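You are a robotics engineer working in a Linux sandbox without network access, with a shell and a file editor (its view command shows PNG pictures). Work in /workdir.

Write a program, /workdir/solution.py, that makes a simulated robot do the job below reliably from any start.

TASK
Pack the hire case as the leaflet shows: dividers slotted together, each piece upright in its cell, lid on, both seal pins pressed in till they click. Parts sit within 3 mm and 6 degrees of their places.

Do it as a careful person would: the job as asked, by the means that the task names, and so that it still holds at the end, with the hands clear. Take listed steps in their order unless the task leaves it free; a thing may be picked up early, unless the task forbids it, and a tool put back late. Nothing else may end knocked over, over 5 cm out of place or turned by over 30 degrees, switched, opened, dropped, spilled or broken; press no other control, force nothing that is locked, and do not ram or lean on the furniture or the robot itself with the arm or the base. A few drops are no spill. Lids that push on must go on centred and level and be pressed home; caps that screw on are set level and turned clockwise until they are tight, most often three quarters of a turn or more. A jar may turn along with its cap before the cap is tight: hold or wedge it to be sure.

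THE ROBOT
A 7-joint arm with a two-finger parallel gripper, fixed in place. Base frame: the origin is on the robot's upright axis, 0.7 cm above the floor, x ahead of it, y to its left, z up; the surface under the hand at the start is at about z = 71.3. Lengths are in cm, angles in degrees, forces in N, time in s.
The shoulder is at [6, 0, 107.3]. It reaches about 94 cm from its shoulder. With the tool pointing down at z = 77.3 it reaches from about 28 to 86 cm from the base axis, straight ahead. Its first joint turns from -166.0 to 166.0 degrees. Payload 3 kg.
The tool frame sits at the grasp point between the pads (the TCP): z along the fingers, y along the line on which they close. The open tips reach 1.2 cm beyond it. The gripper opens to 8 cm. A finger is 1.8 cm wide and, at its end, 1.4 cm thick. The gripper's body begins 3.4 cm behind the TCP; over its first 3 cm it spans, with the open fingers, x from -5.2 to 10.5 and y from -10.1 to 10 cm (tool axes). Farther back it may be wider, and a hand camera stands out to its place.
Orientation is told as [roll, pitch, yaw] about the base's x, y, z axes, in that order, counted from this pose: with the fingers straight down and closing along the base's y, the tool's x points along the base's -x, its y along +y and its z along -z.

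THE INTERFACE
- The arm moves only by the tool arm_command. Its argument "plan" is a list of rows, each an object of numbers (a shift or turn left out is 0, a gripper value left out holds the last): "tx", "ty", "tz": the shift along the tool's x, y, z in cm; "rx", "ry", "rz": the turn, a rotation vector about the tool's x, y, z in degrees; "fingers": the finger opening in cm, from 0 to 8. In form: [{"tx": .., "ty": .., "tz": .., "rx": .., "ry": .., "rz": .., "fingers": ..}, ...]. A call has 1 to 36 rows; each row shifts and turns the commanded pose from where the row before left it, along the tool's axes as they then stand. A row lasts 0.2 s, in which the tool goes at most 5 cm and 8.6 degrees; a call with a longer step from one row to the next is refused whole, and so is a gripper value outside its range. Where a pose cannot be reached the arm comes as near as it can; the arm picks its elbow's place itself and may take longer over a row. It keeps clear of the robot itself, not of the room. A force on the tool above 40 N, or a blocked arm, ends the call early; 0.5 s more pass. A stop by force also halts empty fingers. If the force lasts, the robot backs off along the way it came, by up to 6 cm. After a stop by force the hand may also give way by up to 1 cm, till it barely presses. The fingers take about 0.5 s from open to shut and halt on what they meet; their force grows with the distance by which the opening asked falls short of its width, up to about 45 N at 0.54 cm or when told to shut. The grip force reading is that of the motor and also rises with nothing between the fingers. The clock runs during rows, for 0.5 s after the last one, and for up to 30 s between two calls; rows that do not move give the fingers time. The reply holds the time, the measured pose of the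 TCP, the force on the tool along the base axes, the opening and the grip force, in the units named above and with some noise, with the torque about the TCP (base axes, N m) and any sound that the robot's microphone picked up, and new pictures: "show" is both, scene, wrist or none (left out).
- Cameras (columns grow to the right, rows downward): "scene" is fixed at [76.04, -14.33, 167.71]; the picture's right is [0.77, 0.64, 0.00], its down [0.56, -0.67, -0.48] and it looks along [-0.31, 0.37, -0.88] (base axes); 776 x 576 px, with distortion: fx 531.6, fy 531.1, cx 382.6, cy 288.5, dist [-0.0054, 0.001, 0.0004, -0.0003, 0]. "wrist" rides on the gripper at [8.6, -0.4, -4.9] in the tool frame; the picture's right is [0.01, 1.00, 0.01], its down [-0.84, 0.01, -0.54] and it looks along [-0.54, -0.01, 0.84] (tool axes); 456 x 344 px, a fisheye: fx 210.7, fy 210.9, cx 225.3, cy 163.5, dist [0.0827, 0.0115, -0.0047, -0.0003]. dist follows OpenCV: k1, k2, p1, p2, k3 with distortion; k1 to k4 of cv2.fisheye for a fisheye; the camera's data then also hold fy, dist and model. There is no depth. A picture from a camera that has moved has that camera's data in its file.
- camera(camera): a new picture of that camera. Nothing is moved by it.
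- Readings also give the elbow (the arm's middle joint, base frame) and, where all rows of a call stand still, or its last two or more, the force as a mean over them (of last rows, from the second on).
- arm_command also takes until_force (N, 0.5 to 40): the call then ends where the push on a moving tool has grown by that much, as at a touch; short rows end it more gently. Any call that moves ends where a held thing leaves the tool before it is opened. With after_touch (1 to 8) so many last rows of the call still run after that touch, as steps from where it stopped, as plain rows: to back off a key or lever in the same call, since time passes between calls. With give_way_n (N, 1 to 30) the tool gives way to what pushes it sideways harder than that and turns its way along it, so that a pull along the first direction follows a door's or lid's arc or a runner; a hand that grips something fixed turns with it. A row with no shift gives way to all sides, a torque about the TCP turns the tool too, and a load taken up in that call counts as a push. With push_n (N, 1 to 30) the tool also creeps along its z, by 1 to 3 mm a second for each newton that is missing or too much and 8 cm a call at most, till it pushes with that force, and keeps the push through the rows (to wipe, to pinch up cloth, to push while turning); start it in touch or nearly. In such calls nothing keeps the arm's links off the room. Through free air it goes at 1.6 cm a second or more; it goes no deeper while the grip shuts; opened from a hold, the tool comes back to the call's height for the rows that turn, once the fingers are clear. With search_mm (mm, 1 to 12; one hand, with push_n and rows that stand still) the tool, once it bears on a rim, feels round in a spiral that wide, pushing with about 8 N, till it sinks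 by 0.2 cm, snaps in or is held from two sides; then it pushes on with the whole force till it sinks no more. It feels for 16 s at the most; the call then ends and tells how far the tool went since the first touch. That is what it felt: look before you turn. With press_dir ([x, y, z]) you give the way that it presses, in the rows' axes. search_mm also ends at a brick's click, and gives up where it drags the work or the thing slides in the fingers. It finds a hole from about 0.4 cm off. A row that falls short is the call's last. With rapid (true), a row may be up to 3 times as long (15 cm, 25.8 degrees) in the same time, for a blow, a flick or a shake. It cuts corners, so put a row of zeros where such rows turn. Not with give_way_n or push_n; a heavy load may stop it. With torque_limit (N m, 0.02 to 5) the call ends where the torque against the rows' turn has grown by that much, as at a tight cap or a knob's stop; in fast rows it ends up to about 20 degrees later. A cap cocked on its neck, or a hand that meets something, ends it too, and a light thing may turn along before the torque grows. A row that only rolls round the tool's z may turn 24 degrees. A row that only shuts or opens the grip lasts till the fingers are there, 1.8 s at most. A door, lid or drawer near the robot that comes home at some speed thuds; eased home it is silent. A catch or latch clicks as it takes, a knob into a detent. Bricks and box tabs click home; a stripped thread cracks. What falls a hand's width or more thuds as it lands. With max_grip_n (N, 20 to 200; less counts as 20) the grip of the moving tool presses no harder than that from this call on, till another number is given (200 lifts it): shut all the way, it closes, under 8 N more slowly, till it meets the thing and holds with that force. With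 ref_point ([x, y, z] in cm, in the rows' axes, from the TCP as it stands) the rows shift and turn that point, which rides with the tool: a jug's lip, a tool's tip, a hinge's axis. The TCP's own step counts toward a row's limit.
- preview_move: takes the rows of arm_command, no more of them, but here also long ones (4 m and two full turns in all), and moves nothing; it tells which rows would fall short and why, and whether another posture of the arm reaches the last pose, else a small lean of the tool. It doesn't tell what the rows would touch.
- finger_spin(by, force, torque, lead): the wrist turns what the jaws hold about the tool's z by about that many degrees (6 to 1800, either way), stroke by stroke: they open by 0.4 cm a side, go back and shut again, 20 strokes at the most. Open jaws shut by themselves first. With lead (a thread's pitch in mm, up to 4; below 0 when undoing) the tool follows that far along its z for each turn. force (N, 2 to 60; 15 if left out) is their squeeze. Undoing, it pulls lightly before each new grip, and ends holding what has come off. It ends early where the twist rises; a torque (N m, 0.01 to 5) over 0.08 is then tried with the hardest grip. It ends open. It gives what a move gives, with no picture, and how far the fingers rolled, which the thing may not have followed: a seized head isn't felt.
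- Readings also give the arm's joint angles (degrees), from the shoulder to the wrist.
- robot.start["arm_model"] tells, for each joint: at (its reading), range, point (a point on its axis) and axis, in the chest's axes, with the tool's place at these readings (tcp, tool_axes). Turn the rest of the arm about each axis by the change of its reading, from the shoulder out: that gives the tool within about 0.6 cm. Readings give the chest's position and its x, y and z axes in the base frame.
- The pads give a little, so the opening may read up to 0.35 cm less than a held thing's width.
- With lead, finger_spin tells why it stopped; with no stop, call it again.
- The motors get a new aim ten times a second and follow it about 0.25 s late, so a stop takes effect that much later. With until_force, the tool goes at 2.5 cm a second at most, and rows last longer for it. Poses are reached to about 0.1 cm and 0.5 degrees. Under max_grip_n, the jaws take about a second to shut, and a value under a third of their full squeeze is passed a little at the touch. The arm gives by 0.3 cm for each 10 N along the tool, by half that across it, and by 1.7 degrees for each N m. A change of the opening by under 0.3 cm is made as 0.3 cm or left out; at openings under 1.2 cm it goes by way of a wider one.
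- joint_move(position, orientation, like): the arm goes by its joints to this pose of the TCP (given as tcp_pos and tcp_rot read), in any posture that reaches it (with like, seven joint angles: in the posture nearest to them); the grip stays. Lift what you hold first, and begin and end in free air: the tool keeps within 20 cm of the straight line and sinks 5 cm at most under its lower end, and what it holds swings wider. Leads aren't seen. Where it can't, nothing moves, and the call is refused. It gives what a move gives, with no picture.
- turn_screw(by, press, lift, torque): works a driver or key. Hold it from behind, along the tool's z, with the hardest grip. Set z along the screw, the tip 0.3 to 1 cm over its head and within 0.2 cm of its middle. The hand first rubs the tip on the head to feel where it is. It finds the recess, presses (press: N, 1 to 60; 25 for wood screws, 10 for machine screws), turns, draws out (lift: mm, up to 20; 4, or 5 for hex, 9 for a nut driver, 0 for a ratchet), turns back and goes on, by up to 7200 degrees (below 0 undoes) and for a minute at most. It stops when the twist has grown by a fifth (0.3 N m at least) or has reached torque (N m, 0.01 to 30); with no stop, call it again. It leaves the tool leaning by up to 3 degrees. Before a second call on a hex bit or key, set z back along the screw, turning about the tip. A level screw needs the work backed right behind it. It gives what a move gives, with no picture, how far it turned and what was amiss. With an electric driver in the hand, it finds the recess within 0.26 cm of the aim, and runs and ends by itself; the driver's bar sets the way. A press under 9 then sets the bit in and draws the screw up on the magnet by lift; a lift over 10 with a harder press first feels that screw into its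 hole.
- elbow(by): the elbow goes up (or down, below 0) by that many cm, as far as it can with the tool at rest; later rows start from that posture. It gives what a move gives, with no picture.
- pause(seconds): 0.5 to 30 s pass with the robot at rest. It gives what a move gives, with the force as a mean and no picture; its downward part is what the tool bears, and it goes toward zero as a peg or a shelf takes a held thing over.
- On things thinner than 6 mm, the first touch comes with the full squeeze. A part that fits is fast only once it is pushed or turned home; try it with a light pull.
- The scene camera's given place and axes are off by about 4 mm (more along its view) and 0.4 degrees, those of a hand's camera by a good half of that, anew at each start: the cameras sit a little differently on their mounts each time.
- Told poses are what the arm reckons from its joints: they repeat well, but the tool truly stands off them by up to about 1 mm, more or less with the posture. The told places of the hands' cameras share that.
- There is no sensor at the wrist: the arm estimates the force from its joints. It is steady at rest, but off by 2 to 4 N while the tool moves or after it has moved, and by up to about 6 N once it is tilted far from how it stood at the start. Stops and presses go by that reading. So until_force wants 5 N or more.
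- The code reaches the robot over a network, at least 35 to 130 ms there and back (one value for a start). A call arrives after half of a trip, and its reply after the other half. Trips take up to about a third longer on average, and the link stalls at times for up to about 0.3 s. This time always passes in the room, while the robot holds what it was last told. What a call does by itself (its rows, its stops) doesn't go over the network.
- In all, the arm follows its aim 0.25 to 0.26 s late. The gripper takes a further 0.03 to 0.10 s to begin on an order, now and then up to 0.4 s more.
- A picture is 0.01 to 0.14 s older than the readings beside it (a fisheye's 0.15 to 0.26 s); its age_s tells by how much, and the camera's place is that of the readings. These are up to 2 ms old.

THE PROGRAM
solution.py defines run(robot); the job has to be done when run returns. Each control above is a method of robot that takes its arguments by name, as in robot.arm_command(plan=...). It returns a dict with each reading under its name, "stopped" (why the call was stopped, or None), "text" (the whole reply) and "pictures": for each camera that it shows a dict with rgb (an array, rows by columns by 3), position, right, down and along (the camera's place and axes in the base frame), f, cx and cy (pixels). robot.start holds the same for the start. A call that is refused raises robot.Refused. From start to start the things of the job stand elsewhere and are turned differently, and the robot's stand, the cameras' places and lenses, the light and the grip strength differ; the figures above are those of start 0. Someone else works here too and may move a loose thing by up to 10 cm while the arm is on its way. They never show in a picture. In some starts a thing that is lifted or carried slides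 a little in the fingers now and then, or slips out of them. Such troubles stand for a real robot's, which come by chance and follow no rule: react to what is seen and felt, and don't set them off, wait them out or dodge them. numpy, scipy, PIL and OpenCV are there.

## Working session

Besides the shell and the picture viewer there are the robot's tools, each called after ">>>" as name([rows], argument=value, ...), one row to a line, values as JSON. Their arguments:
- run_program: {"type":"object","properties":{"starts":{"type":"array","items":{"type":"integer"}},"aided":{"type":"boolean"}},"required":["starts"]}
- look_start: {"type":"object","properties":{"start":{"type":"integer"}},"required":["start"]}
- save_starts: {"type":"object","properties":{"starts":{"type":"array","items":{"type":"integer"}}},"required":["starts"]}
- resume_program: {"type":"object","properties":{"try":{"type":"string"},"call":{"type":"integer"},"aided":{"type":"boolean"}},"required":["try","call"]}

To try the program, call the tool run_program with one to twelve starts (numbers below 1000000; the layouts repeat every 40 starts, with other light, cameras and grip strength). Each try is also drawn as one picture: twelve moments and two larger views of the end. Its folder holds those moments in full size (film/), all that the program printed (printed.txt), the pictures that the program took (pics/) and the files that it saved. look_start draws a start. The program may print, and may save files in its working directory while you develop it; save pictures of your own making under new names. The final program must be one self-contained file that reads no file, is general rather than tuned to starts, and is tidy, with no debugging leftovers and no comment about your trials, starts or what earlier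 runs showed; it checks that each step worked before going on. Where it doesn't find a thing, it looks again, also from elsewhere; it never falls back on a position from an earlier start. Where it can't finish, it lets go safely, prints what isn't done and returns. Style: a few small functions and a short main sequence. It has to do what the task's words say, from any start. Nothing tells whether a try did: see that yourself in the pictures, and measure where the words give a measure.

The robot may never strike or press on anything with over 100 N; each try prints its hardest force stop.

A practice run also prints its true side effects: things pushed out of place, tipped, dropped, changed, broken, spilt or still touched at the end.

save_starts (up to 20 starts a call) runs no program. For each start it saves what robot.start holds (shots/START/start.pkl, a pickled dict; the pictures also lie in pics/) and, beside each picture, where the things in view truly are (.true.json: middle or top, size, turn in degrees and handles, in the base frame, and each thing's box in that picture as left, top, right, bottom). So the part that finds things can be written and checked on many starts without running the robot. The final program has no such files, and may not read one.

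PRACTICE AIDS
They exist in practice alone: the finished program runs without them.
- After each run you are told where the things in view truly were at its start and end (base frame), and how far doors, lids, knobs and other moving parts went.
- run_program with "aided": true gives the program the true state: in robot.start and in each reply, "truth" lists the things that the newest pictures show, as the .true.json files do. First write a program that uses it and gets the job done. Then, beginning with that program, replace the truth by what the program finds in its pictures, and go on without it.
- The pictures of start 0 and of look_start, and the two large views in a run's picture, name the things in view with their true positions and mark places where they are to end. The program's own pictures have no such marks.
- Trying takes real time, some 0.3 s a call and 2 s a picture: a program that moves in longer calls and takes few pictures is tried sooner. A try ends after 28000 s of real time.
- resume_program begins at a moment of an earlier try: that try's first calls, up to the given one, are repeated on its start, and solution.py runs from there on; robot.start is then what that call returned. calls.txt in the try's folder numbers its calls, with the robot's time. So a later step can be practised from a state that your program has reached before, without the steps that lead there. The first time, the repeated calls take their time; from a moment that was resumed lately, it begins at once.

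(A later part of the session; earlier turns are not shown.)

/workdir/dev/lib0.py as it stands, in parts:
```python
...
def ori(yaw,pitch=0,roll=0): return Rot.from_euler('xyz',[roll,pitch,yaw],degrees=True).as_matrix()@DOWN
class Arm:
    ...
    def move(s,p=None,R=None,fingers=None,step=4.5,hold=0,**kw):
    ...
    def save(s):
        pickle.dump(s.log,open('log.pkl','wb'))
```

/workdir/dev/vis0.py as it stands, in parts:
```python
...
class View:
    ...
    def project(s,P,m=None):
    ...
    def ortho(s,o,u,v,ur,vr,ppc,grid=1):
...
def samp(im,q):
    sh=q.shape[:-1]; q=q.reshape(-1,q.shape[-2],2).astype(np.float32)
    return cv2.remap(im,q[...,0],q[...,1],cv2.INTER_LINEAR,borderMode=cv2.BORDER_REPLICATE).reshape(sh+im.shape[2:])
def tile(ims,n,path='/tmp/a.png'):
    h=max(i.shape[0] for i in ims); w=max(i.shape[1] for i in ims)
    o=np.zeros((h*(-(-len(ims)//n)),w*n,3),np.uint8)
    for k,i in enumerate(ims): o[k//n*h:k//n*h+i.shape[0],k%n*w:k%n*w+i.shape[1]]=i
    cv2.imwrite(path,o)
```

View /tmp/a.png

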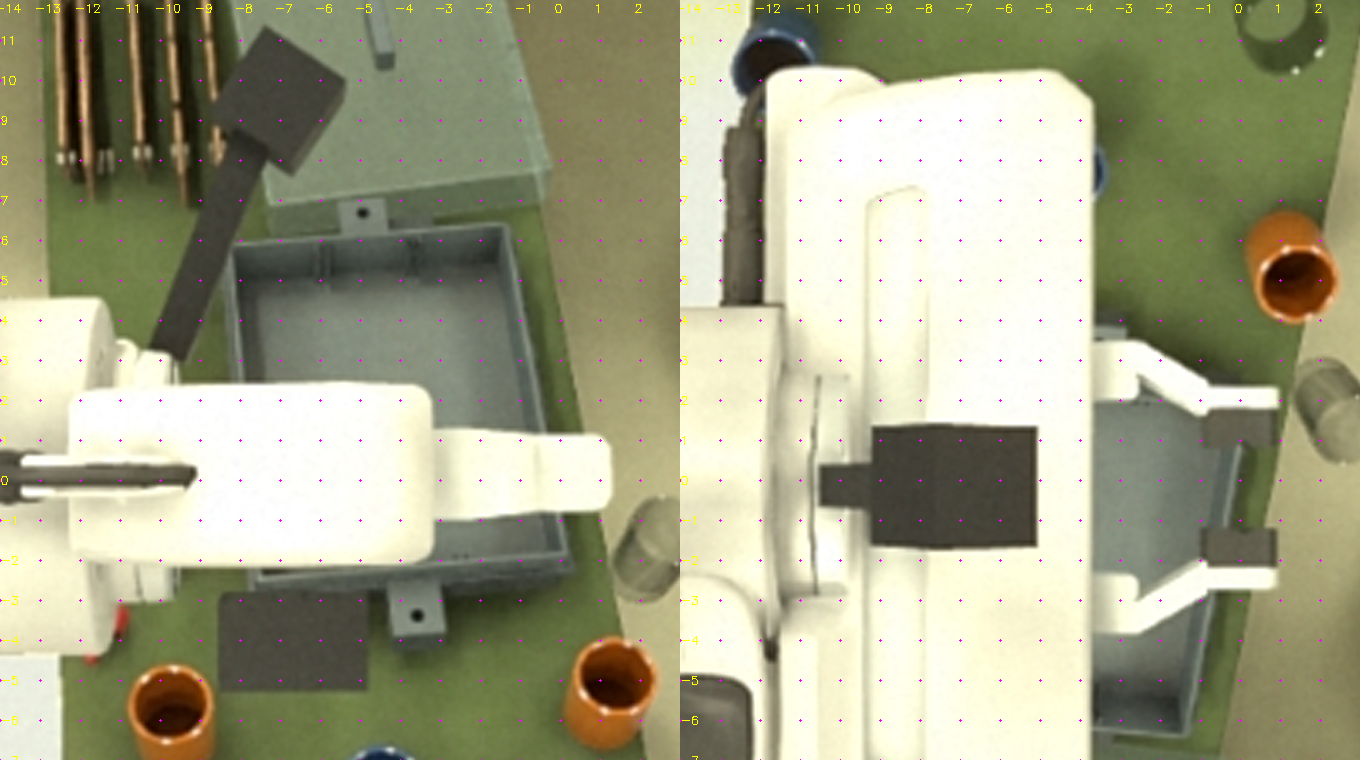

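View /tmp/b.png

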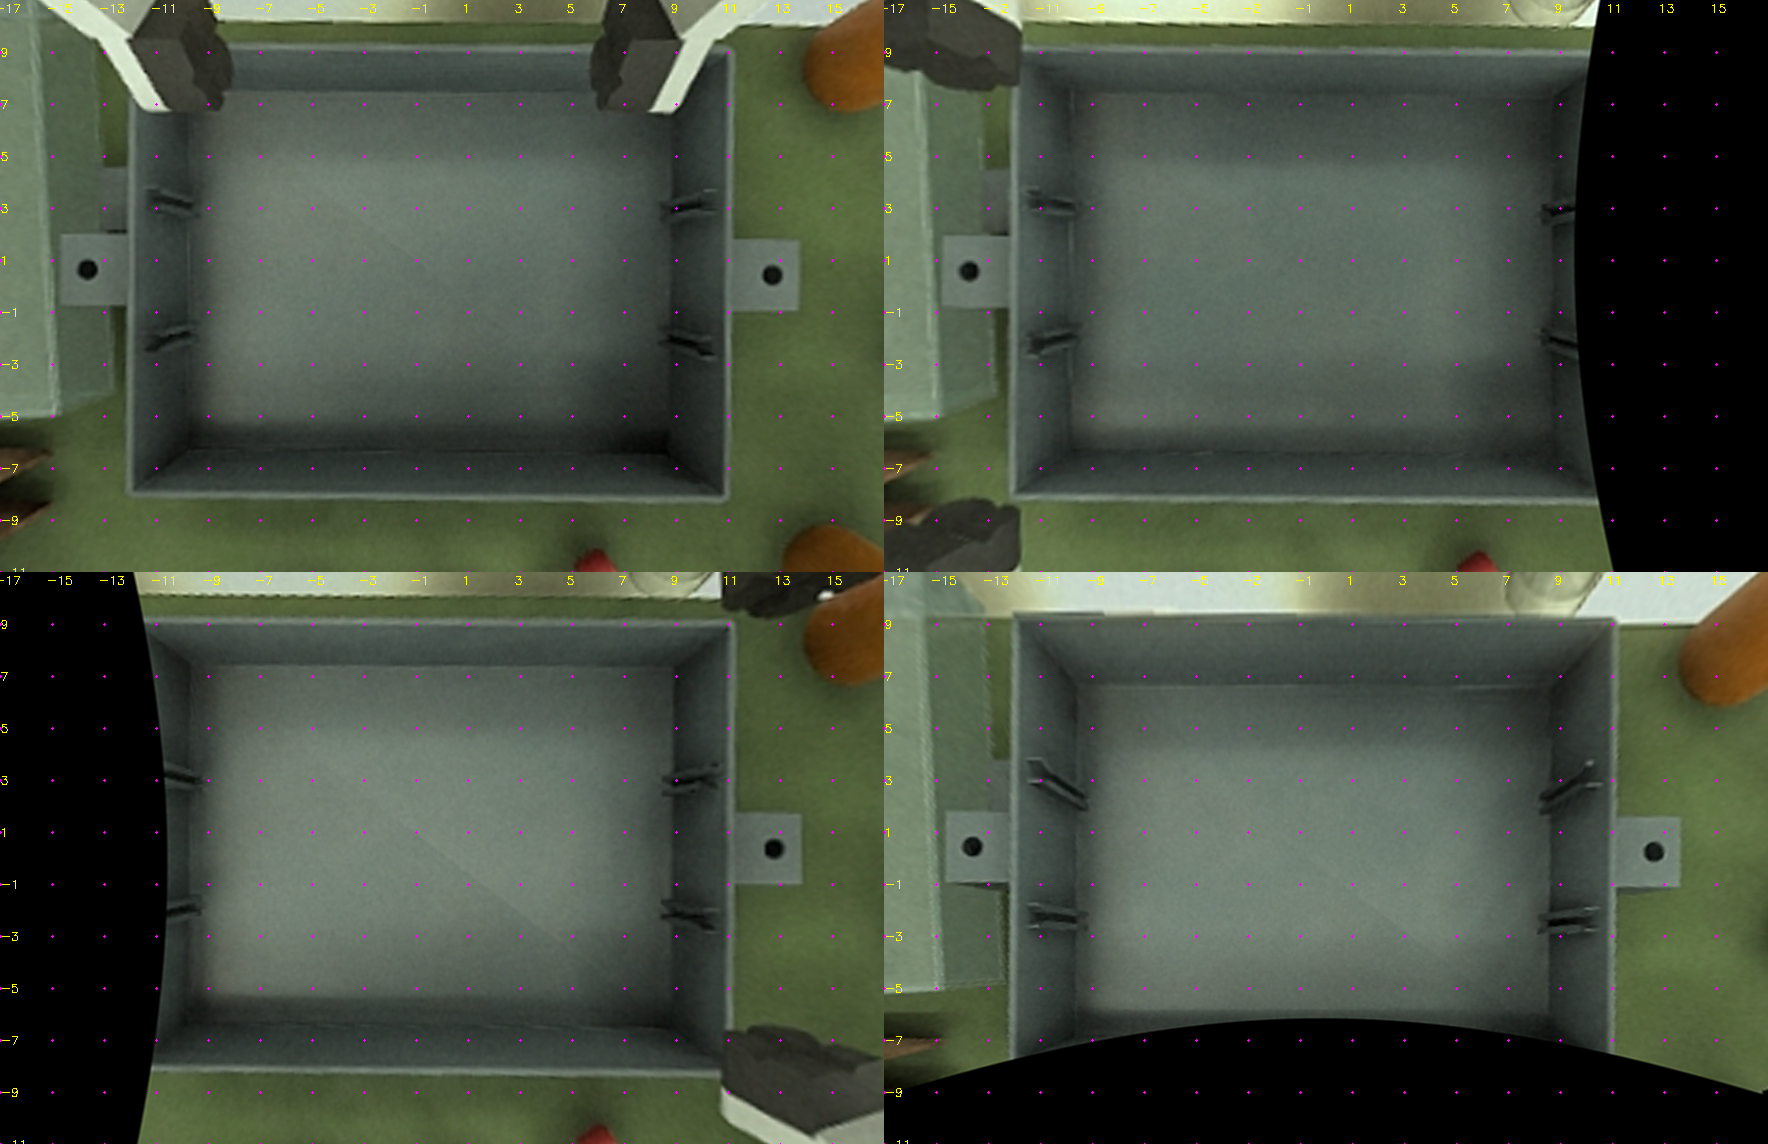

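```bash
cd /workdir
cat >> dev/vis0.py <<'E'
def free(q):
    x,y=q[...,0],q[...,1]
    return (x>5)&(x<450)&(y>5)&(y<222)&(np.hypot(x-228,y-170)<250)|((abs(x-232)<68)&(y>5)&(y<300))
def seg(a,b,n):
    a,b=np.array(a,float),np.array(b,float); t=(np.arange(n)+.5)/n
    return a+t[:,None]*(b-a),np.tile((b-a)/np.linalg.norm(b-a),(n,1))
def circ(c,r,n):
    t=np.arange(n)*2*np.pi/n; e=np.c_[np.cos(t),np.sin(t),0*t]
    return c+r*e,np.c_[-e[:,1],e[:,0],0*t]
def cat(L): return np.vstack([l[0] for l in L]),np.vstack([l[1] for l in L])
def edges(v,P,T,span,m=None):
    q=v.project(P,m); t=v.project(P+.01*T,m)-q; t/=np.linalg.norm(t,axis=1)[:,None]; n=np.c_[t[:,1],-t[:,0]]
    s=np.arange(-span-.75,span+.76,.25)
    pr=np.mean([samp(v.log,q[:,None]+s[:,None]*n[:,None]+k*t[:,None]) for k in (-1,0,1)],0)
    g=np.linalg.norm(pr[:,4:]-pr[:,:-4],axis=2); g=ndi.gaussian_filter1d(g,1.2,axis=1); s=s[2:-2]
    i=np.argmax(g[:,1:-1],1)+1; r=np.arange(len(q)); a,b,c=g[r,i-1],g[r,i],g[r,i+1]
    ok=(b>=a)&(b>=c)&(b>.08)&free(q)
    d=s[i]+.25*.5*(a-c)/np.minimum(a-2*b+c,-1e-9)*ok
    return q+d[:,None]*n,n,ok
E
cat > /tmp/t.py <<'E'
import sys; sys.path.insert(0,'dev')
from vis0 import *
np.set_printoptions(precision=3,suppress=True,linewidth=200)
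L=pickle.load(open('runs/004_start0/log.pkl','rb'))[1:]+pickle.load(open('runs/005_start0/log.pkl','rb'))[1:15]
V=[View(o['pictures']['wrist']) for o in L]
al=np.radians(135); u=-np.array([np.cos(al),np.sin(al),0]); v=np.cross(Z,u)
c=np.array([13.7,42.68,71.9])+29.05*u+14.05*v
H=np.array([c+k*14*u+3.1*Z for k in (-1,1)])
obs=[]
for i,w in enumerate(V):
    for k in range(2):
        q=w.project(H[k]); dist=np.linalg.norm(H[k]-w.c0)
        if not free(q) or (w.c0-H[k])[2]/dist<.6: continue
        r=.4*210/dist; g=w.im.mean(2); gs=cv2.GaussianBlur(g,(0,0),r/2)-cv2.GaussianBlur(g,(0,0),r)
        x,y=q.round().astype(int); s=gs[y-7:y+8,x-7:x+8]; j=np.unravel_index(s.argmin(),s.shape); y+=j[0]-7;x+=j[1]-7
        Y,X=np.mgrid[:344,:456]; d=np.hypot(X-x,Y-y); bg=np.median(g[(d>r*1.2)&(d<r*1.7)]); wt=np.clip((bg*.8-g)/(bg*.3),0,1)*(d<r*1.5)
        obs.append((i,k,np.array([(wt*X).sum(),(wt*Y).sum()])/wt.sum(),dist))
for nf in (0,1):
    def res(x): return np.concatenate([V[i].project(x[7+3*k:10+3*k],x[:7]*[1,1,1,1,1,1,nf])-q for i,k,q,d in obs])
    r=least_squares(res,np.r_[np.zeros(7),H.ravel()],loss='soft_l1',f_scale=.5)
    print(r.x,np.linalg.norm(r.x[7:10]-r.x[10:])); print(np.sqrt(np.diag(np.linalg.pinv(r.jac.T@r.jac)))*r.fun.std(),r.fun.std())
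    if nf==0:
        for o,f in zip(obs,r.fun.reshape(-1,2)): print(o[0],o[1],round(o[3]),f,f*o[3]/210)
E
python3 /tmp/t.py
```

```text
[-0.069 -0.048 -0.259 -0.032  0.177 -0.19   2.828 34.16  42.076 75.054 54.065 22.    75.008] 28.27145616234367
[0.023 0.031 0.035 0.083 0.065 0.042 0.    0.014 0.016 0.036 0.011 0.013 0.032] 0.23414758830724677
2 0 27 [-0.046 -0.092] [-0.006 -0.012]
3 0 27 [-0.333 -0.201] [-0.043 -0.026]
3 1 25 [-0.095 -0.293] [-0.011 -0.035]
4 0 20 [0.341 0.044] [0.033 0.004]
5 0 17 [-0.001  0.013] [-0.     0.001]
6 1 16 [ 0.438 -0.131] [ 0.033 -0.01 ]
7 1 17 [-0.356  0.387] [-0.029  0.031]
9 1 31 [0.241 0.338] [0.035 0.049]
13 1 13 [ 0.392 -0.292] [ 0.025 -0.019]
14 1 12 [-0.244  0.17 ] [-0.014  0.01 ]
15 0 23 [0.031 0.093] [0.004 0.01 ]
16 0 12 [-0.444  0.143] [-0.026  0.008]
21 1 24 [0.324 0.039] [0.036 0.004]
22 0 24 [-0.197 -0.234] [-0.022 -0.026]
22 1 24 [-0.011 -0.096] [-0.001 -0.011]
23 0 22 [0.029 0.216] [0.003 0.023]
23 1 22 [ 0.075 -0.126] [ 0.008 -0.014]
[-0.066 -0.067 -0.13  -0.069  0.169 -0.193 -0.466 34.163 42.072 75.039 54.062 22.005 74.991] 28.259950423270467
[0.023 0.034 0.128 0.089 0.064 0.042 0.444 0.014 0.016 0.038 0.011 0.013 0.034] 0.23115500571823316
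```

```bash
cd /workdir; cat > dev/s0.py <<'E'
import sys; sys.path.insert(0,'dev')
from vis0 import *
np.set_printoptions(precision=3,suppress=True,linewidth=200)
L=pickle.load(open('runs/004_start0/log.pkl','rb'))[1:]+pickle.load(open('runs/005_start0/log.pkl','rb'))[1:15]
V=[View(o['pictures']['wrist']) for o in L]
View.mount=np.array([-0.069,-0.048,-0.259,-0.032,0.177,-0.19,0])
h0,h1=np.array([34.16,42.076,71.92]),np.array([54.065,22.,71.92])
c=(h0+h1)/2;u=(h1-h0)/np.linalg.norm(h1-h0);v=np.cross(Z,u); B=np.array([u,v,Z])
E
cat > /tmp/t.py <<'E'
exec(open('dev/s0.py').read())
def fit(model,x,views,spans=(4,2,1.5,1.5)):
    x=np.array(x,float)
    for sp in spans:
        ob=[(w,)+edges(w,*model(x,w),sp) for w in views]
        def res(x): return np.concatenate([(((w.project(model(x,w)[0])-q)*n).sum(1))[ok] for w,q,n,ok in ob])
        r=least_squares(res,x,loss='cauchy',f_scale=.4); x=r.x
    return x,np.median(abs(r.fun)),len(r.fun)
def rect(x0,x1,y0,y1,z,n=20):
    p=[(x0,y0,z),(x1,y0,z),(x1,y1,z),(x0,y1,z)]
    P,T=cat([seg(p[i],p[(i+1)%4],n) for i in range(4)]); return c+P@B,T@B
ins=[V[i] for i in (3,4,5,6,7,15,21,22,23)]
print('rim',fit(lambda x,w:rect(*x),[-11.7,11.7,-8.8,8.8,4.2],ins))
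print('lug',fit(lambda x,w:rect(12,*x),[15.2,-1.4,1.4,3.1],[V[i] for i in (3,6,7,13,14,21,22,23)]))
print('mat',fit(lambda x,w:rect(*x,60),[-41.5,40,-21,12,0],V,(8,4,2,2)))
for k in (-1,1): print('hole',fit(lambda x,w:circ(c+x[:3]@B,x[3],16),[k*14.13,0,3.1,.4],[V[i] for i in ((3,4,5,15,16,22,23) if k<0 else (3,6,7,13,14,21,22,23))]))
def g(i): return np.clip((i/255.)**.7*330,0,255).astype(np.uint8)
tile([g(V[4].ortho(c-11.0*u,v,Z,(-5,5),(-1,5.5),80)),g(V[7].ortho(c+11.0*u,v,Z,(-5,5),(-1,5.5),80)),g(V[13].ortho(c+12*u,v,Z,(1,11),(-1,5.5),80)),g(V[11].ortho(c-9.1*v,u,Z,(-17,-7),(-1,5.5),80)),
g(V[18].ortho(np.array([17.2,46.6,71.92]),u,Z,(-2,8),(-1,5.5),80)),g(V[1].ortho(np.array([10,39.5,71.92])-.15*v,u,Z,(-1,9),(-1,5.5),80))],2)
E
python3 /tmp/t.py
```

```text
rim (array([-11.772,  11.444,  -8.878,   8.881,   4.242]), np.float64(0.23965405166187423), 443)
lug (array([15.239, -1.478,  1.486,  3.093]), np.float64(0.2335143355344999), 489)
mat (array([-41.28 ,  38.61 , -20.428,  12.073,  -0.122]), np.float64(0.3678942335113685), 832)
hole (array([-14.162,   0.007,   3.115,   0.378]), np.float64(0.13947204063584967), 112)
hole (array([14.125,  0.006,  3.103,  0.383]), np.float64(0.2053536681320139), 128)
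```

View /tmp/a.png

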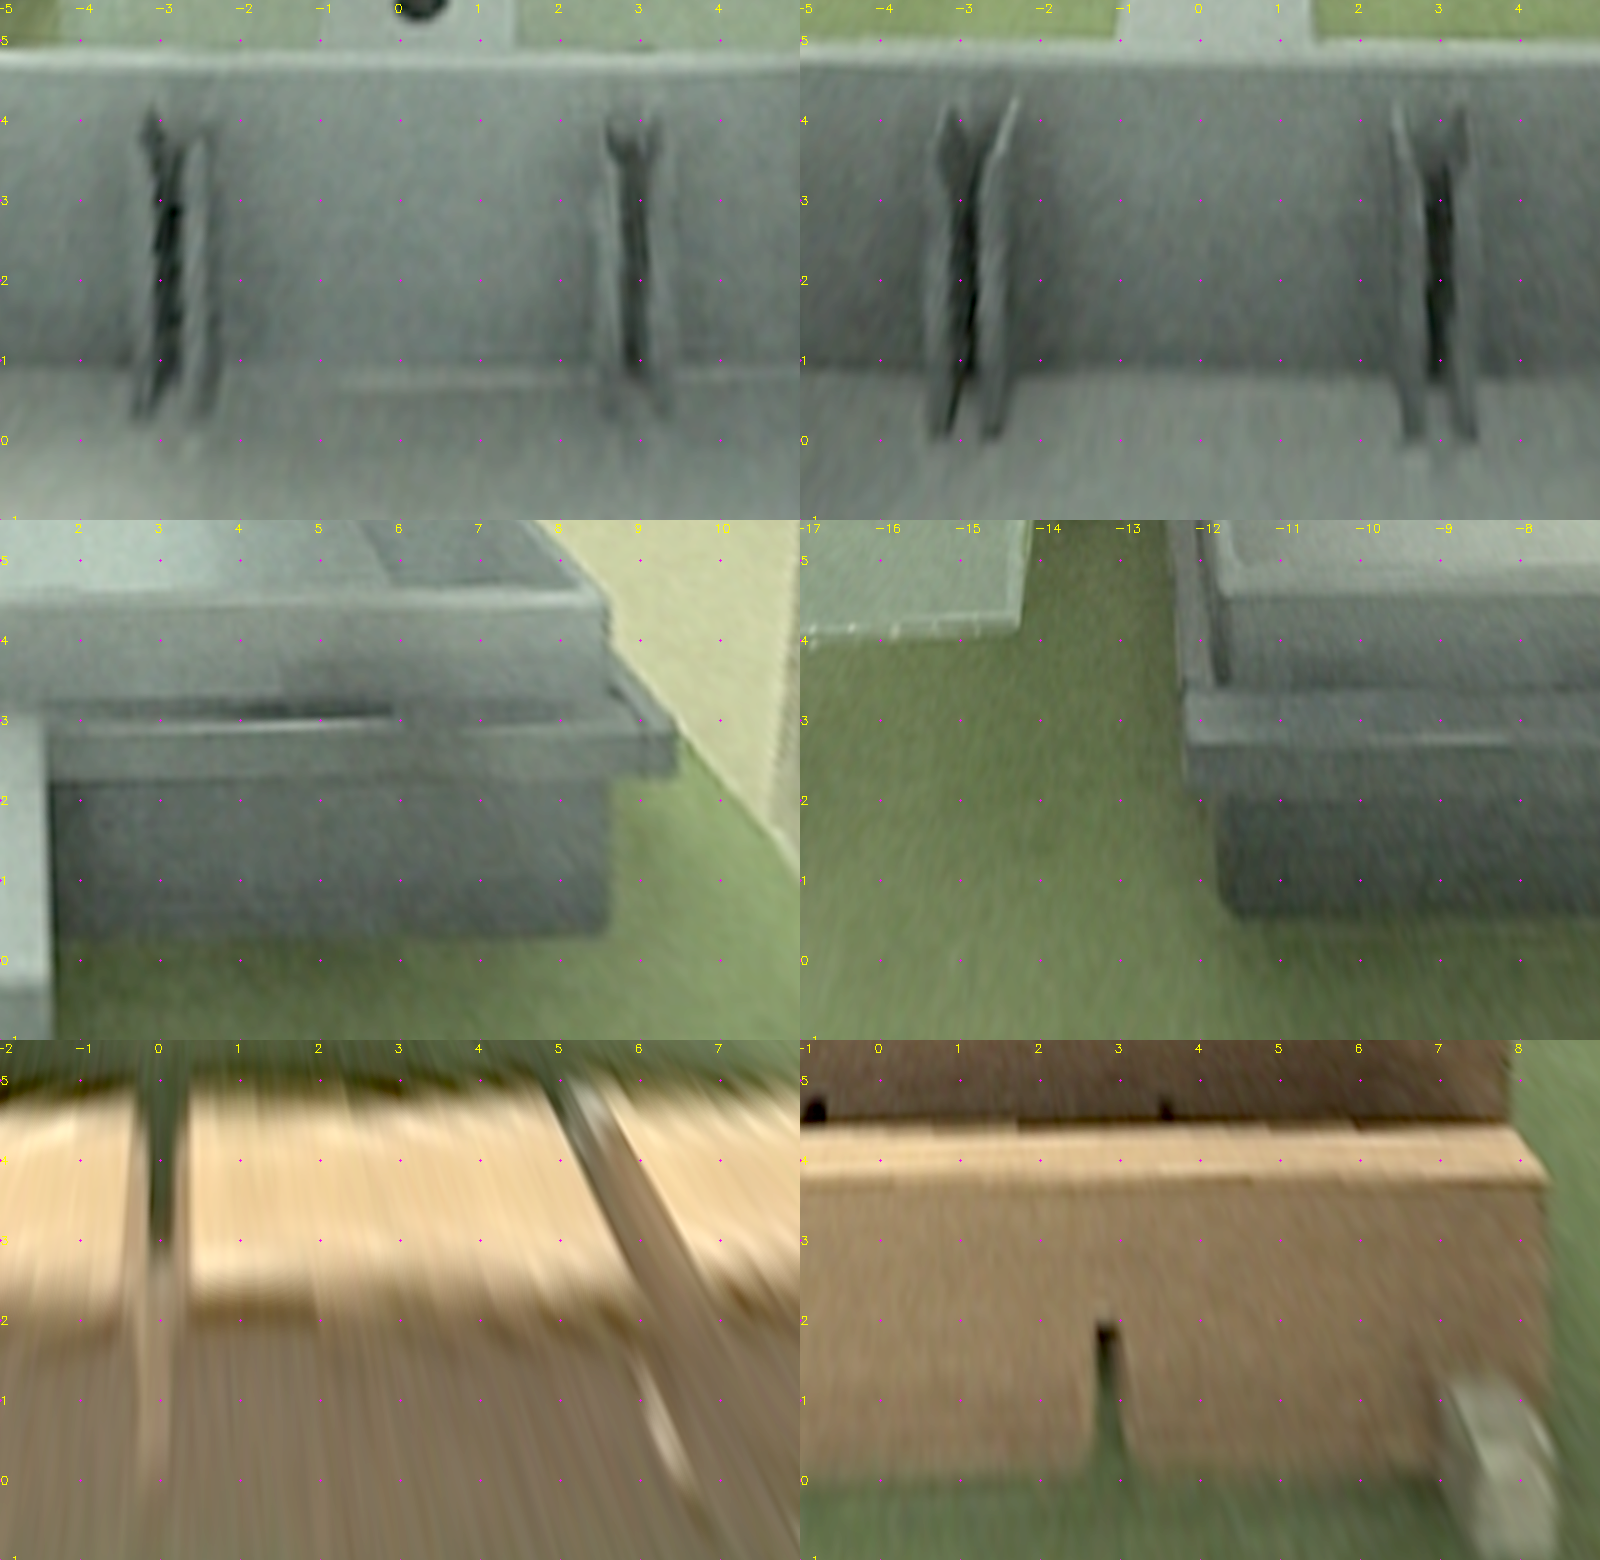

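```bash
cd /workdir; df -h . | tail -1
cat dev/lib0.py > solution.py; cat >> solution.py <<'E'
def run(robot):
    a=Arm(robot)
    Z=np.array([0,0,1.]);s=.965
    h0,h1=np.array([34.16,42.076,71.92]),np.array([54.065,22.,71.92])
    c=(h0+h1)/2;u=(h1-h0)/np.linalg.norm(h1-h0);v=np.cross(Z,u); yv=np.degrees(np.arctan2(v[1],v[0]))
    T=robot.start['truth']
    def tr(i):
        t=[t for t in a.o['truth'] if 'divider' in t['name']]
        t=min(t,key=lambda t:np.linalg.norm(t['centre']-a.p)); d=t['centre']-c
        print('   TRUE',t['name'],np.round([d@u,d@v,d[2]],2),t['yaw'],t['tilt'],'tcp',np.round([(a.p-c)@u,(a.p-c)@v,(a.p-c)[2]],2), [l for l in a.o['text'].split('\n') if 'sound' in l or 'click' in l])
    for i,tg,yaw in ((1,c+3*s*v,yv+90),(0,c-3*s*v+.15*v,yv+90),(4,c+.15*u,yv)):
        p=np.array(T[i]['centre']); p[2]=71.92+3.7-.3; R=ori(135)
        a.move(p+4*Z,R,fingers=1.2)
        a.move(p+2*Z,R); a.move(p+2*Z,R); a.move(p+2*Z,R,hold=2)
        a.move(p,R,until_force=6,step=.5)
        a.move(fingers=0); tr(i)
        a.move(p+7*Z,R,step=2); tr(i)
        R=ori(yaw); q=tg+(3.7-.3+.3)*Z
        a.move(q+7*Z,R); a.move(q+4.8*Z,R); a.move(q+4.8*Z,R,hold=2,show='wrist'); tr(i)
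        a.move(q-.4*Z,R,until_force=8,step=.25); tr(i)
        a.move(hold=3,show='wrist')
        a.move(fingers=2); tr(i)
        a.move(q+7*Z,R)
    print(a.o['text'])
    # finger length, and whether the case is fixed
    R=ori(yv); p=c-14*v-8*u
    a.move(p+9*Z,R,fingers=0); a.move(p+2*Z,R); a.move(p+.3*Z,R,until_force=6,step=.1); a.move(hold=3)
    a.move(p+9*Z,R)
    p=c+6*u-6*v
    a.move(p+9*Z,R);a.move(p+4*Z,R);a.move(p+4*Z-2.4*v,R,until_force=15,step=.1); a.move(hold=3);tr(0)
    a.move(p+4*Z,R);a.move(p+15*Z,R,show='wrist',hold=2);tr(0)
    a.save()
E
```

```text
/dev/vda        252G  1.7G   80G   2% /
```

>>> run_program(starts=[0], aided=true)

```text
start 0: the program ran to its end; ended at 78 s after 53 calls; force stops 1, the hardest at 69 N; side effects: none; picture: runs/006_start0/film.png
truly, at the start (base frame, cm): long divider middle [15.4, 44.8, 73.8], turned 135.0 degrees; long divider middle [17.2, 46.6, 73.8], turned 135.0 degrees; short divider middle [10.0, 39.5, 73.8], turned 135.0 degrees; short divider middle [12.3, 39.4, 73.8], turned 135.0 degrees; short divider middle [13.6, 43.1, 73.8], turned 135.0 degrees; shot glass middle [24.2, 20.6, 74.5], turned -178.0 degrees; shot glass middle [32.1, 12.3, 74.5], turned 31.0 degrees; shot glass middle [72.3, 13.3, 74.8], turned 153.0 degrees; shot glass middle [62.0, 34.0, 74.5], turned 35.0 degrees; votive glass middle [58.7, -12.7, 74.1], turned -154.0 degrees; votive glass middle [76.4, 5.2, 74.1], turned -153.0 degrees; votive glass middle [65.1, 25.0, 74.7], turned -31.0 degrees; votive glass middle [47.6, 8.6, 74.7], turned 37.0 degrees; sauce pot middle [51.0, -1.2, 74.6], turned 104.0 degrees; sauce pot middle [62.8, -6.5, 74.3], turned 109.0 degrees; sauce pot middle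 [59.1, 12.3, 74.6], turned 93.0 degrees
truly, at the end (base frame, cm): long divider middle [42.4, 30.2, 74.1], turned 134.0 degrees; long divider middle [17.2, 46.6, 73.8], turned 135.0 degrees; short divider middle [10.0, 39.5, 73.8], turned 135.0 degrees; short divider middle [12.3, 39.4, 73.8], turned 135.0 degrees; short divider middle [44.2, 32.3, 76.1], turned 46.0 degrees; shot glass middle [24.2, 20.6, 74.5], turned -178.0 degrees; shot glass middle [32.1, 12.3, 74.5], turned 31.0 degrees; shot glass middle [72.3, 13.3, 74.8], turned 153.0 degrees; shot glass middle [62.0, 34.0, 74.5], turned 35.0 degrees; votive glass middle [58.7, -12.7, 74.1], turned -154.0 degrees; votive glass middle [76.4, 5.2, 74.1], turned -153.0 degrees; votive glass middle [65.1, 25.0, 74.7], turned -31.0 degrees; votive glass middle [47.6, 8.6, 74.7], turned 37.0 degrees; sauce pot middle [51.0, -1.2, 74.6], turned 104.0 degrees; sauce pot middle [62.8, -6.5, 74.3], turned 108.0 degrees; sauce pot middle [59.1, 12.3, 74.6], turned 93.0 degrees
que: [0.14, 0.07, 0.12]
width: 2.0
grasp_force: 0.1
joint angles: [63.0, 19.5, -21.0, 137.1, 16.1, 25.4, -16.2]
elbow: [16.69, 14.5, 134.52]
joints allow a turn about the tool's z of: [170.0, -250.0]
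chest position: [-0.0, 0.01, 107.29]
chest axes: [[1.0, 0.0, 0.0001], [0.0, 1.0, 0.0], [-0.0001, 0.0, 1.0]]
mv 61.7 [28.54 27.86 80.92] err [ 0.03 -0.17 -0.01] [-0.  -0.3 -0.2] F [1.5, 0.3, -0.1] w 0.0 34.6 None [73.1, 6.8, -19.3, 162.9, 10.9, 10.7, -1.4]
mv 62.6 [28.54 27.86 73.92] err [0.   0.1  0.08] [-0.1  0.3  0.4] F [0.8, -0.7, 2.4] w 0.0 34.8 None [58.2, 23.0, 0.0, 157.0, 30.4, 0.3, -17.4]
mv 65.4 [28.54 27.86 72.22] err [-0.07  0.07  0.92] [-0.1  0.3  0.4] F [-0.4, 1.4, 1.7] w 0.0 34.4 stopped in row 11: the force on the tool changed by as much as was asked; the commanded pose now lies on the row's line, as far along as the tool got [56.3, 24.9, 1.8, 156.5, 30.6, -1.2, -17.8]
mv 66.7 [28.47 27.93 73.14] err [ 0.01  0.01 -0.01] [0. 0. 0.] F [-0.2, 1.3, 2.1] w 0.0 34.5 None [56.3, 25.0, 1.9, 156.4, 30.6, -1.3, -17.8]
mv 67.6 [28.54 27.86 80.92] err [-0.04 -0.05 -0.03] [ 0.1 -0.1 -0.1] F [0.7, 1.2, 0.1] w 0.0 35.0 None [77.4, 7.2, -22.6, 162.7, 14.5, 10.8, -4.1]
mv 69.0 [44.08 23.55 80.92] err [ 0.07 -0.07 -0.01] [0.2 0.1 0. ] F [-0.4, 0.8, 0.9] w 0.0 35.1 None [56.5, 16.8, -21.5, 146.1, 19.4, 19.2, -27.3]
mv 70.2 [44.08 23.55 75.92] err [-0.01 -0.06  0.59] [0.4 0.4 0.1] F [0.5, 0.8, 0.6] w 0.0 0.1 stopped in row 2: the force on the tool passed its limit at 69 N (the readings are from after the stop); the commanded pose is now the measured one [52.3, 24.6, -15.4, 143.5, 29.1, 14.4, -35.1]
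mv 74.7 [42.37 21.86 75.92] err [0.83 0.81 0.56] [ 0.6  0.1 -0.4] F [0.5, 2.3, 0.2] w 0.0 0.1 stopped in row 20: the force on the tool changed by as much as was asked; the commanded pose now lies on the row's line, as far along as the tool got [51.2, 23.6, -14.3, 145.8, 30.0, 12.6, -35.7]
mv 76.0 [43.2  22.67 76.48] err [0.   0.   0.02] [ 0.1 -0.1  0.1] F [0.5, 2.1, 0.2] w 0.0 0.1 None [51.4, 23.6, -14.4, 145.8, 29.9, 12.5, -35.6]
   TRUE long divider [ 0.1  -2.51  2.18] 134.0 0 tcp [ 6.01 -7.24  4.58] []
mv 76.8 [44.08 23.55 75.92] err [-0.09  0.01  0.38] [0.6 0.8 0.2] F [-4.2, -4.6, 13.3] w 0.0 0.1 None [51.2, 24.9, -14.4, 143.4, 29.2, 14.4, -35.4]
mv 78.3 [44.08 23.55 86.92] err [-0.05  0.11 -0.43] [-0.8 -0.6 -0.4] F [1.1, 0.2, -0.5] w 0.0 0.1 None [65.1, 7.0, -31.8, 147.6, 6.1, 26.4, -16.4]
   TRUE short divider [-0.12  0.25  4.18] 46.0 16 tcp [ 5.89 -5.96 14.57] []
```

```bash
cd /workdir; sed -E 's/ \[[-0-9., ]+\]$//' runs/006_start0/printed.txt | cut -c1-230
```

```text
mv 3.9 [17.2  46.6  79.32] err [-0.03  0.02  0.01] [-0.2 -0.1  0.2] F [-0.4, 1.2, 1.1] w 1.16 0.0 None
mv 4.7 [17.2  46.6  77.32] err [-0.01 -0.03  0.06] [0.3 0.3 0. ] F [0.5, 0.9, 1.1] w 1.16 0.0 None
mv 5.4 [17.2  46.6  77.32] err [ 0.01 -0.08 -0.08] [-0.1 -0.1  0. ] F [0.0, 0.9, 1.4] w 1.16 0.0 None
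mv 6.5 [17.2  46.6  77.32] err [0.05 0.06 0.05] [-0.1 -0.1  0. ] F [0.2, -0.5, 0.4] w 1.16 0.1 None
mv 7.7 [17.2  46.6  75.32] err [-0.01  0.01  1.52] [-0.1 -0.1  0. ] F [0.1, -0.2, 3.3] w 1.16 0.1 stopped in row 3: the force on the tool changed by as much as was asked; the commanded pose now lies on the row's line, as far along
mv 8.7 [17.19 46.61 76.84] err [ 0.   -0.02  0.01] [0. 0. 0.] F [0.5, 0.6, 1.4] w 0.0 34.8 None
   TRUE long divider [-29.29  -8.86   1.88] 135.0 0 tcp [-29.29  -8.87   4.93] []
mv 9.8 [17.2  46.6  82.32] err [-0.03  0.   -0.08] [-0.1 -0.1  0. ] F [0.8, 0.7, 0.9] w 0.0 34.8 None
   TRUE long divider [-29.36  -8.93   1.88] 135.0 0 tcp [-29.31  -8.88  10.32] []
mv 11.9 [46.17 34.08 82.62] err [ 0.04 -0.12 -0.05] [ 0.3  0.4 -0.1] F [-0.8, 0.1, 1.8] w 0.0 34.8 None
mv 12.7 [46.17 34.08 80.42] err [-0.06  0.06  0.  ] [-0.1 -0.1 -0.2] F [0.4, 0.2, 1.9] w 0.0 34.9 None
mv 13.8 [46.17 34.08 80.42] err [-0.01 -0.05  0.  ] [-0.1 -0.1 -0.2] F [-0.2, 0.3, 1.5] w 0.0 35.2 None
   TRUE long divider [-29.36  -8.93   1.88] 135.0 0 tcp [0.03 2.86 8.5 ] []
mv 18.6 [46.17 34.08 75.22] err [ 0.05 -0.08 -0.05] [0.2 0.1 0.1] F [-0.2, 0.2, 1.3] w 0.0 34.6 None
   TRUE long divider [-29.36  -8.93   1.88] 135.0 0 tcp [0.09 2.88 3.25] []
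mv 19.9 [46.22 34.   75.17] err [0.   0.01 0.02] [0. 0. 0.] F [-0.2, 0.3, 1.2] w 0.0 35.2 None
mv 20.8 [46.22 34.01 75.19] err [0. 0. 0.] [0. 0. 0.] F [-0.3, 0.2, 1.3] w 2.0 0.0 None
   TRUE long divider [-29.36  -8.93   1.88] 135.0 0 tcp [0.08 2.89 3.27] []
mv 21.8 [46.17 34.08 82.62] err [-0.05  0.02 -0.05] [ 0.1 -0.   0.2] F [2.6, 1.6, -0.4] w 2.0 0.2 None
mv 23.9 [15.4  44.8  79.32] err [ 0.09  0.09 -0.09] [ 0.1 -0.4 -0.3] F [1.0, 0.8, 0.7] w 1.19 0.0 None
mv 24.6 [15.4  44.8  77.32] err [-0.06  0.04 -0.01] [-0.2  0.2  0.3] F [1.5, 1.7, 2.6] w 1.19 0.1 None
mv 25.4 [15.4  44.8  77.32] err [-0.02 -0.06  0.02] [-0.2  0.2 -0.2] F [1.2, 2.2, 1.3] w 1.19 0.1 None
mv 26.5 [15.4  44.8  77.32] err [ 0.04  0.01 -0.  ] [ 0.1 -0.1 -0.2] F [0.0, 2.2, 0.3] w 1.19 0.2 None
mv 28.1 [15.4  44.8  75.32] err [ 0.05  0.   -0.04] [ 0.1 -0.1  0.3] F [0.1, 1.5, 1.8] w 1.19 0.0 None
mv 29.0 [15.45 44.8  75.28] err [-0.01 -0.01  0.01] [-0.  -0.  -0.1] F [-0.2, 1.4, 1.7] w 0.23 44.7 None
   TRUE long divider [-29.35 -11.33   1.88] 135.0 0 tcp [-29.24 -11.38   3.37] []
mv 30.3 [15.4  44.8  82.32] err [-0.03  0.03  0.08] [-0.1  0.2 -0.2] F [1.2, 0.1, -0.1] w 0.23 46.0 None
   TRUE long divider [-29.42 -11.4    8.98] 135.0 0 tcp [-29.32 -11.4   10.48] []
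mv 32.3 [42.16 30.11 82.62] err [0.13 0.06 0.08] [0.1 0.1 0.1] F [-0.4, 2.8, -1.0] w 0.23 45.6 None
mv 33.0 [42.16 30.11 80.42] err [-0.06  0.02 -0.07] [0.  0.  0.1] F [1.0, 1.2, 1.7] w 0.23 45.4 None
mv 34.2 [42.16 30.11 80.42] err [ 0.06 -0.01  0.03] [0.  0.  0.1] F [-0.6, 1.6, 2.5] w 0.23 44.9 None
   TRUE long divider [-0.04 -2.65  6.98] 135.0 0 tcp [ 0.04 -2.71  8.53] []
mv 39.0 [42.16 30.11 75.22] err [-0.05 -0.02  0.45] [ 0.1 -0.2 -0.4] F [-0.1, 1.1, 1.1] w 0.23 45.7 stopped in row 21: the force on the tool changed by as much as was asked; the commanded pose now lies on the row's line, as far al
   TRUE long divider [-0.11 -2.72  2.18] 135.0 0 tcp [-0.03 -2.79  3.75] []
mv 40.4 [42.11 30.09 75.67] err [ 0.    0.02 -0.01] [ 0.1 -0.   0.1] F [-0.9, 0.6, 1.6] w 0.23 44.8 None
mv 41.3 [42.11 30.11 75.66] err [ 0.04 -0.04  0.  ] [0. 0. 0.] F [-0.1, 0.9, 1.1] w 2.03 0.0 None
   TRUE long divider [-0.11 -2.72  2.18] 135.0 0 tcp [ 0.02 -2.78  3.74] []
mv 42.3 [42.16 30.11 82.62] err [ 0.02  0.03 -0.02] [ 0.   0.  -0.3] F [0.2, 1.1, -1.6] w 2.03 0.0 None
mv 44.4 [13.6  43.1  79.32] err [-0.04 -0.02 -0.03] [-0.1 -0.1 -0.1] F [2.5, 0.3, 1.0] w 1.22 0.1 None
mv 45.3 [13.6  43.1  77.32] err [ 0.01 -0.09  0.02] [0.  0.  0.4] F [0.1, 1.4, 2.1] w 1.22 0.0 None
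mv 46.0 [13.6  43.1  77.32] err [0.05 0.02 0.03] [ 0.   0.  -0.1] F [1.5, 0.1, 1.6] w 1.22 0.0 None
mv 47.2 [13.6  43.1  77.32] err [-0.03 -0.04 -0.08] [ 0.   0.  -0.1] F [1.1, 0.5, 2.3] w 1.22 0.1 None
mv 48.5 [13.6  43.1  75.32] err [0.   0.01 0.02] [ 0.   0.  -0.1] F [1.5, 1.2, 1.5] w 1.22 0.1 None
mv 49.5 [13.6  43.11 75.34] err [0.   0.   0.01] [0. 0. 0.] F [1.1, 1.4, 1.5] w 0.2 44.9 None
   TRUE short divider [-29.34 -13.88   1.88] 135.0 0 tcp [-29.35 -13.87   3.43] []
mv 50.8 [13.6  43.1  82.32] err [0.05 0.02 0.01] [-0.1  0.1 -0.1] F [-0.7, -1.0, 0.0] w 0.2 44.9 None
   TRUE short divider [-29.27 -13.81   8.78] 135.0 0 tcp [-29.32 -13.83  10.41] []
mv 53.7 [44.22 31.93 82.62] err [0.02 0.16 0.02] [ 0.2 -0.1  0.3] F [-1.0, 0.9, -0.5] w 0.2 45.0 None
mv 54.5 [44.22 31.93 80.42] err [ 0.04 -0.   -0.05] [-0.1  0.2 -0.2] F [-1.6, 1.8, 0.3] w 0.2 44.8 None
mv 55.6 [44.22 31.93 80.42] err [ 0.01 -0.01 -0.03] [-0.1  0.3 -0.1] F [-1.7, 1.3, 0.5] w 0.2 44.3 None
   TRUE short divider [ 0.16 -0.04  6.88] 45.0 0 tcp [0.17 0.   8.47] []
mv 57.3 [44.22 31.93 75.22] err [-0.08 -0.    4.43] [-0.2  0.2 -0.1] F [0.0, 1.7, 1.3] w 0.2 44.8 stopped in row 6: the force on the tool changed by as much as was asked; the commanded pose now lies on the row's line, as far along
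   TRUE short divider [ 0.09 -0.11  6.18] 45.0 1 tcp [ 0.1  -0.06  7.73] []
mv 58.6 [44.14 31.93 79.65] err [0.   0.   0.04] [ 0.1 -0.3  0. ] F [-1.0, 0.2, 2.1] w 0.2 44.7 None
mv 59.6 [44.14 31.93 79.69] err [-0.01 -0.01 -0.01] [0. 0. 0.] F [-1.3, 0.0, 0.6] w 2.0 0.1 None
   TRUE short divider [ 0.09 -0.11  4.18] 44.0 15 tcp [ 0.1  -0.07  7.76] []
mv 60.3 [44.22 31.93 82.62] err [ 0.    0.07 -0.05] [-0.  -0.1 -0.1] F [0.5, 0.0, -0.2] w 2.0 0.1 None
clock: 60.3
tcp_pos:
tcp_rot:
ft_force:
wrist_torque:
width: 2.0
grasp_force: 0.1
joint angles:
elbow:
joints allow a turn about the tool's z of:
chest position:
chest axes: [[1.0, 0.0, 0.0001], [0.0, 1.0, 0.0], [-0.0001, 0.0, 1.0]]
mv 61.7 [28.54 27.86 80.92] err [ 0.03 -0.17 -0.01] [-0.  -0.3 -0.2] F [1.5, 0.3, -0.1] w 0.0 34.6 None
mv 62.6 [28.54 27.86 73.92] err [0.   0.1  0.08] [-0.1  0.3  0.4] F [0.8, -0.7, 2.4] w 0.0 34.8 None
mv 65.4 [28.54 27.86 72.22] err [-0.07  0.07  0.92] [-0.1  0.3  0.4] F [-0.4, 1.4, 1.7] w 0.0 34.4 stopped in row 11: the force on the tool changed by as much as was asked; the commanded pose now lies on the row's line, as far alo
mv 66.7 [28.47 27.93 73.14] err [ 0.01  0.01 -0.01] [0. 0. 0.] F [-0.2, 1.3, 2.1] w 0.0 34.5 None
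mv 67.6 [28.54 27.86 80.92] err [-0.04 -0.05 -0.03] [ 0.1 -0.1 -0.1] F [0.7, 1.2, 0.1] w 0.0 35.0 None
mv 69.0 [44.08 23.55 80.92] err [ 0.07 -0.07 -0.01] [0.2 0.1 0. ] F [-0.4, 0.8, 0.9] w 0.0 35.1 None
mv 70.2 [44.08 23.55 75.92] err [-0.01 -0.06  0.59] [0.4 0.4 0.1] F [0.5, 0.8, 0.6] w 0.0 0.1 stopped in row 2: the force on the tool passed its limit at 69 N (the readings are from after the stop); the commanded pose is now the m
mv 74.7 [42.37 21.86 75.92] err [0.83 0.81 0.56] [ 0.6  0.1 -0.4] F [0.5, 2.3, 0.2] w 0.0 0.1 stopped in row 20: the force on the tool changed by as much as was asked; the commanded pose now lies on the row's line, as far along as
mv 76.0 [43.2  22.67 76.48] err [0.   0.   0.02] [ 0.1 -0.1  0.1] F [0.5, 2.1, 0.2] w 0.0 0.1 None
   TRUE long divider [ 0.1  -2.51  2.18] 134.0 0 tcp [ 6.01 -7.24  4.58] []
mv 76.8 [44.08 23.55 75.92] err [-0.09  0.01  0.38] [0.6 0.8 0.2] F [-4.2, -4.6, 13.3] w 0.0 0.1 None
mv 78.3 [44.08 23.55 86.92] err [-0.05  0.11 -0.43] [-0.8 -0.6 -0.4] F [1.1, 0.2, -0.5] w 0.0 0.1 None
   TRUE short divider [-0.12  0.25  4.18] 46.0 16 tcp [ 5.89 -5.96 14.57] []
```

```bash
cd /workdir
cat > dev/lib0.py <<'E'
import numpy as np, pickle, cv2
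from scipy.spatial.transform import Rotation as Rot
np.set_printoptions(precision=2,suppress=True,linewidth=200)
DOWN=np.diag([-1.,1,-1])
Z=np.array([0,0,1.]);s=.965
h0,h1=np.array([34.16,42.076,71.92]),np.array([54.065,22.,71.92])
c=(h0+h1)/2;u=(h1-h0)/np.linalg.norm(h1-h0);v=np.cross(Z,u); yv=np.degrees(np.arctan2(v[1],v[0])); B=np.array([u,v,Z])
def W(*p): return c+np.array(p)@B
def rot(axis,deg): return Rot.from_rotvec(np.radians(deg)*np.asarray(axis,float)).as_matrix()
def ori(yaw,pitch=0,roll=0): return Rot.from_euler('xyz',[roll,pitch,yaw],degrees=True).as_matrix()@DOWN
class Arm:
    def __init__(s,robot):
        s.r=robot; s.log=[]; s.take(robot.start); s.ap,s.aR=s.p,s.R
    def take(s,o):
        s.o=o; s.p=np.array(o['tcp_pos']); s.R=Rot.from_euler('xyz',o['tcp_rot'],degrees=True).as_matrix()@DOWN
        if o.get('pictures'): s.log.append(o)
        return o
    def move(s,p=None,R=None,fingers=None,step=4.5,hold=0,q=0,**kw):
        p=s.ap if p is None else np.asarray(p,float); R=s.aR if R is None else R
        rv=Rot.from_matrix(s.aR.T@R).as_rotvec(degrees=True)
        n=int(max(1,np.ceil(np.linalg.norm(p-s.ap)/step),np.ceil(np.linalg.norm(rv)/8)))
        rows=[];Rc=s.aR
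        for i in range(n):
            t=Rc.T@(p-s.ap)/n
            row=dict(zip(['tx','ty','tz','rx','ry','rz'],map(float,[*t,*(rv/n)])))
            if fingers is not None: row['fingers']=fingers
            rows.append(row); Rc=Rc@Rot.from_rotvec(rv/n,degrees=True).as_matrix()
        rows+=[{'tx':0}]*hold
        o=s.take(s.r.arm_command(plan=rows,**kw))
        st=o['stopped'] or ''
        if "row's line" in st:
            d=p-s.ap; s.ap=s.ap+d*((s.p-s.ap)@d)/(d@d); st='touch'
        elif st or 'push_n' in kw: s.ap,s.aR=s.p,s.R
        else: s.ap,s.aR=p,R
        ex={k:x for k,x in o.items() if k not in s.r.start and 'allow' not in k}
        if not q or st or ex: print(o['clock'],B@(s.p-c),'err',s.p-s.ap,np.round(Rot.from_matrix(s.R@R.T).as_rotvec(degrees=True),1),'F',o['ft_force'],'w',o['width'],o['grasp_force'],st,ex or '')
        return o
    def tr(s,name):
        t=[t for t in s.o['truth'] if name in t['name']]
        if not t: return print('  none')
        t=min(t,key=lambda t:np.linalg.norm(t['centre']-s.p)); d=t['centre']-c
        print('   TRUE',t['name'],B@d,t['yaw'],t['tilt'],'in hand',s.R.T@(t['centre']-s.p))
    def save(s):
        pickle.dump(s.log,open('log.pkl','wb')); print('.'+' '*2500+'.')
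E
cat dev/lib0.py > solution.py; cat >> solution.py <<'E'
def run(robot):
    a=Arm(robot)
    T=robot.start['truth']
    R=ori(yv)
    a.move(W(6,0,12),R,fingers=1.2)
    print('finger profile')
    for depth in (.3,1,1.7,2.4,3.4):
        z=4.3-depth+1.2
        a.move(W(7.5,0,z),R); a.move(W(10.5,0,z),R,until_force=6,step=.1)
    print('case fixed?')
    a.move(W(9.5,0,z),R,until_force=25,step=.1)
    a.move(W(7.5,0,z),R)
    a.move(W(7.5,0,14),R)
    print('inside grasp')
    t=T[12]; p=np.array(t['centre']); p[2]=t['foot_top_z'][1]
    a.move(p+5*Z,R,fingers=0); a.move(p+2*Z,R,hold=2,show='wrist'); a.move(p-.5*Z,R,until_force=6,step=.4)
    a.move(fingers=3,hold=3); a.tr('vot'); a.move(p+4*Z,R,step=1,hold=2,show='wrist');a.tr('vot')
    a.move(p-.6*Z,R,until_force=6,step=.4);a.move(fingers=0);a.tr('vot');a.move(p+4*Z,R);a.tr('vot')
    print('outside grasp')
    for i,name,cell in ((12,'vot',(-3,0)),(7,'shot',(3,-6))):
        R=ori(yv)
        t=T[i]; p=np.array(t['centre']); p[2]=t['foot_top_z'][1]
        a.move(p+8*Z,R,fingers=7,hold=2,show='wrist'); a.move(p+2*Z,R,hold=2,show='wrist'); a.move(p-.3*Z,R,until_force=6,step=.5)
        a.move(fingers=0);a.tr(name); a.move(p+8*Z,R,step=2,hold=2,show='wrist');a.tr(name)
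        R=ori(yv+45); q=W(cell[0]*s,cell[1]*s,t['size'][2])
        a.move(q+8*Z,R,hold=2,show='wrist');a.tr(name); a.move(q-.4*Z,R,until_force=6,step=.4);a.move(fingers=5.4);a.move(q+8*Z,R,hold=2,show='wrist');a.tr(name)
    print('reach')
    a.move(W(20,-5,16),ori(0)); a.move([92,0,88],ori(0)); a.move(a.ap-[8,0,0]); a.move(a.ap-[8,0,0])
    a.save()
E
```

```text
(no output)
```

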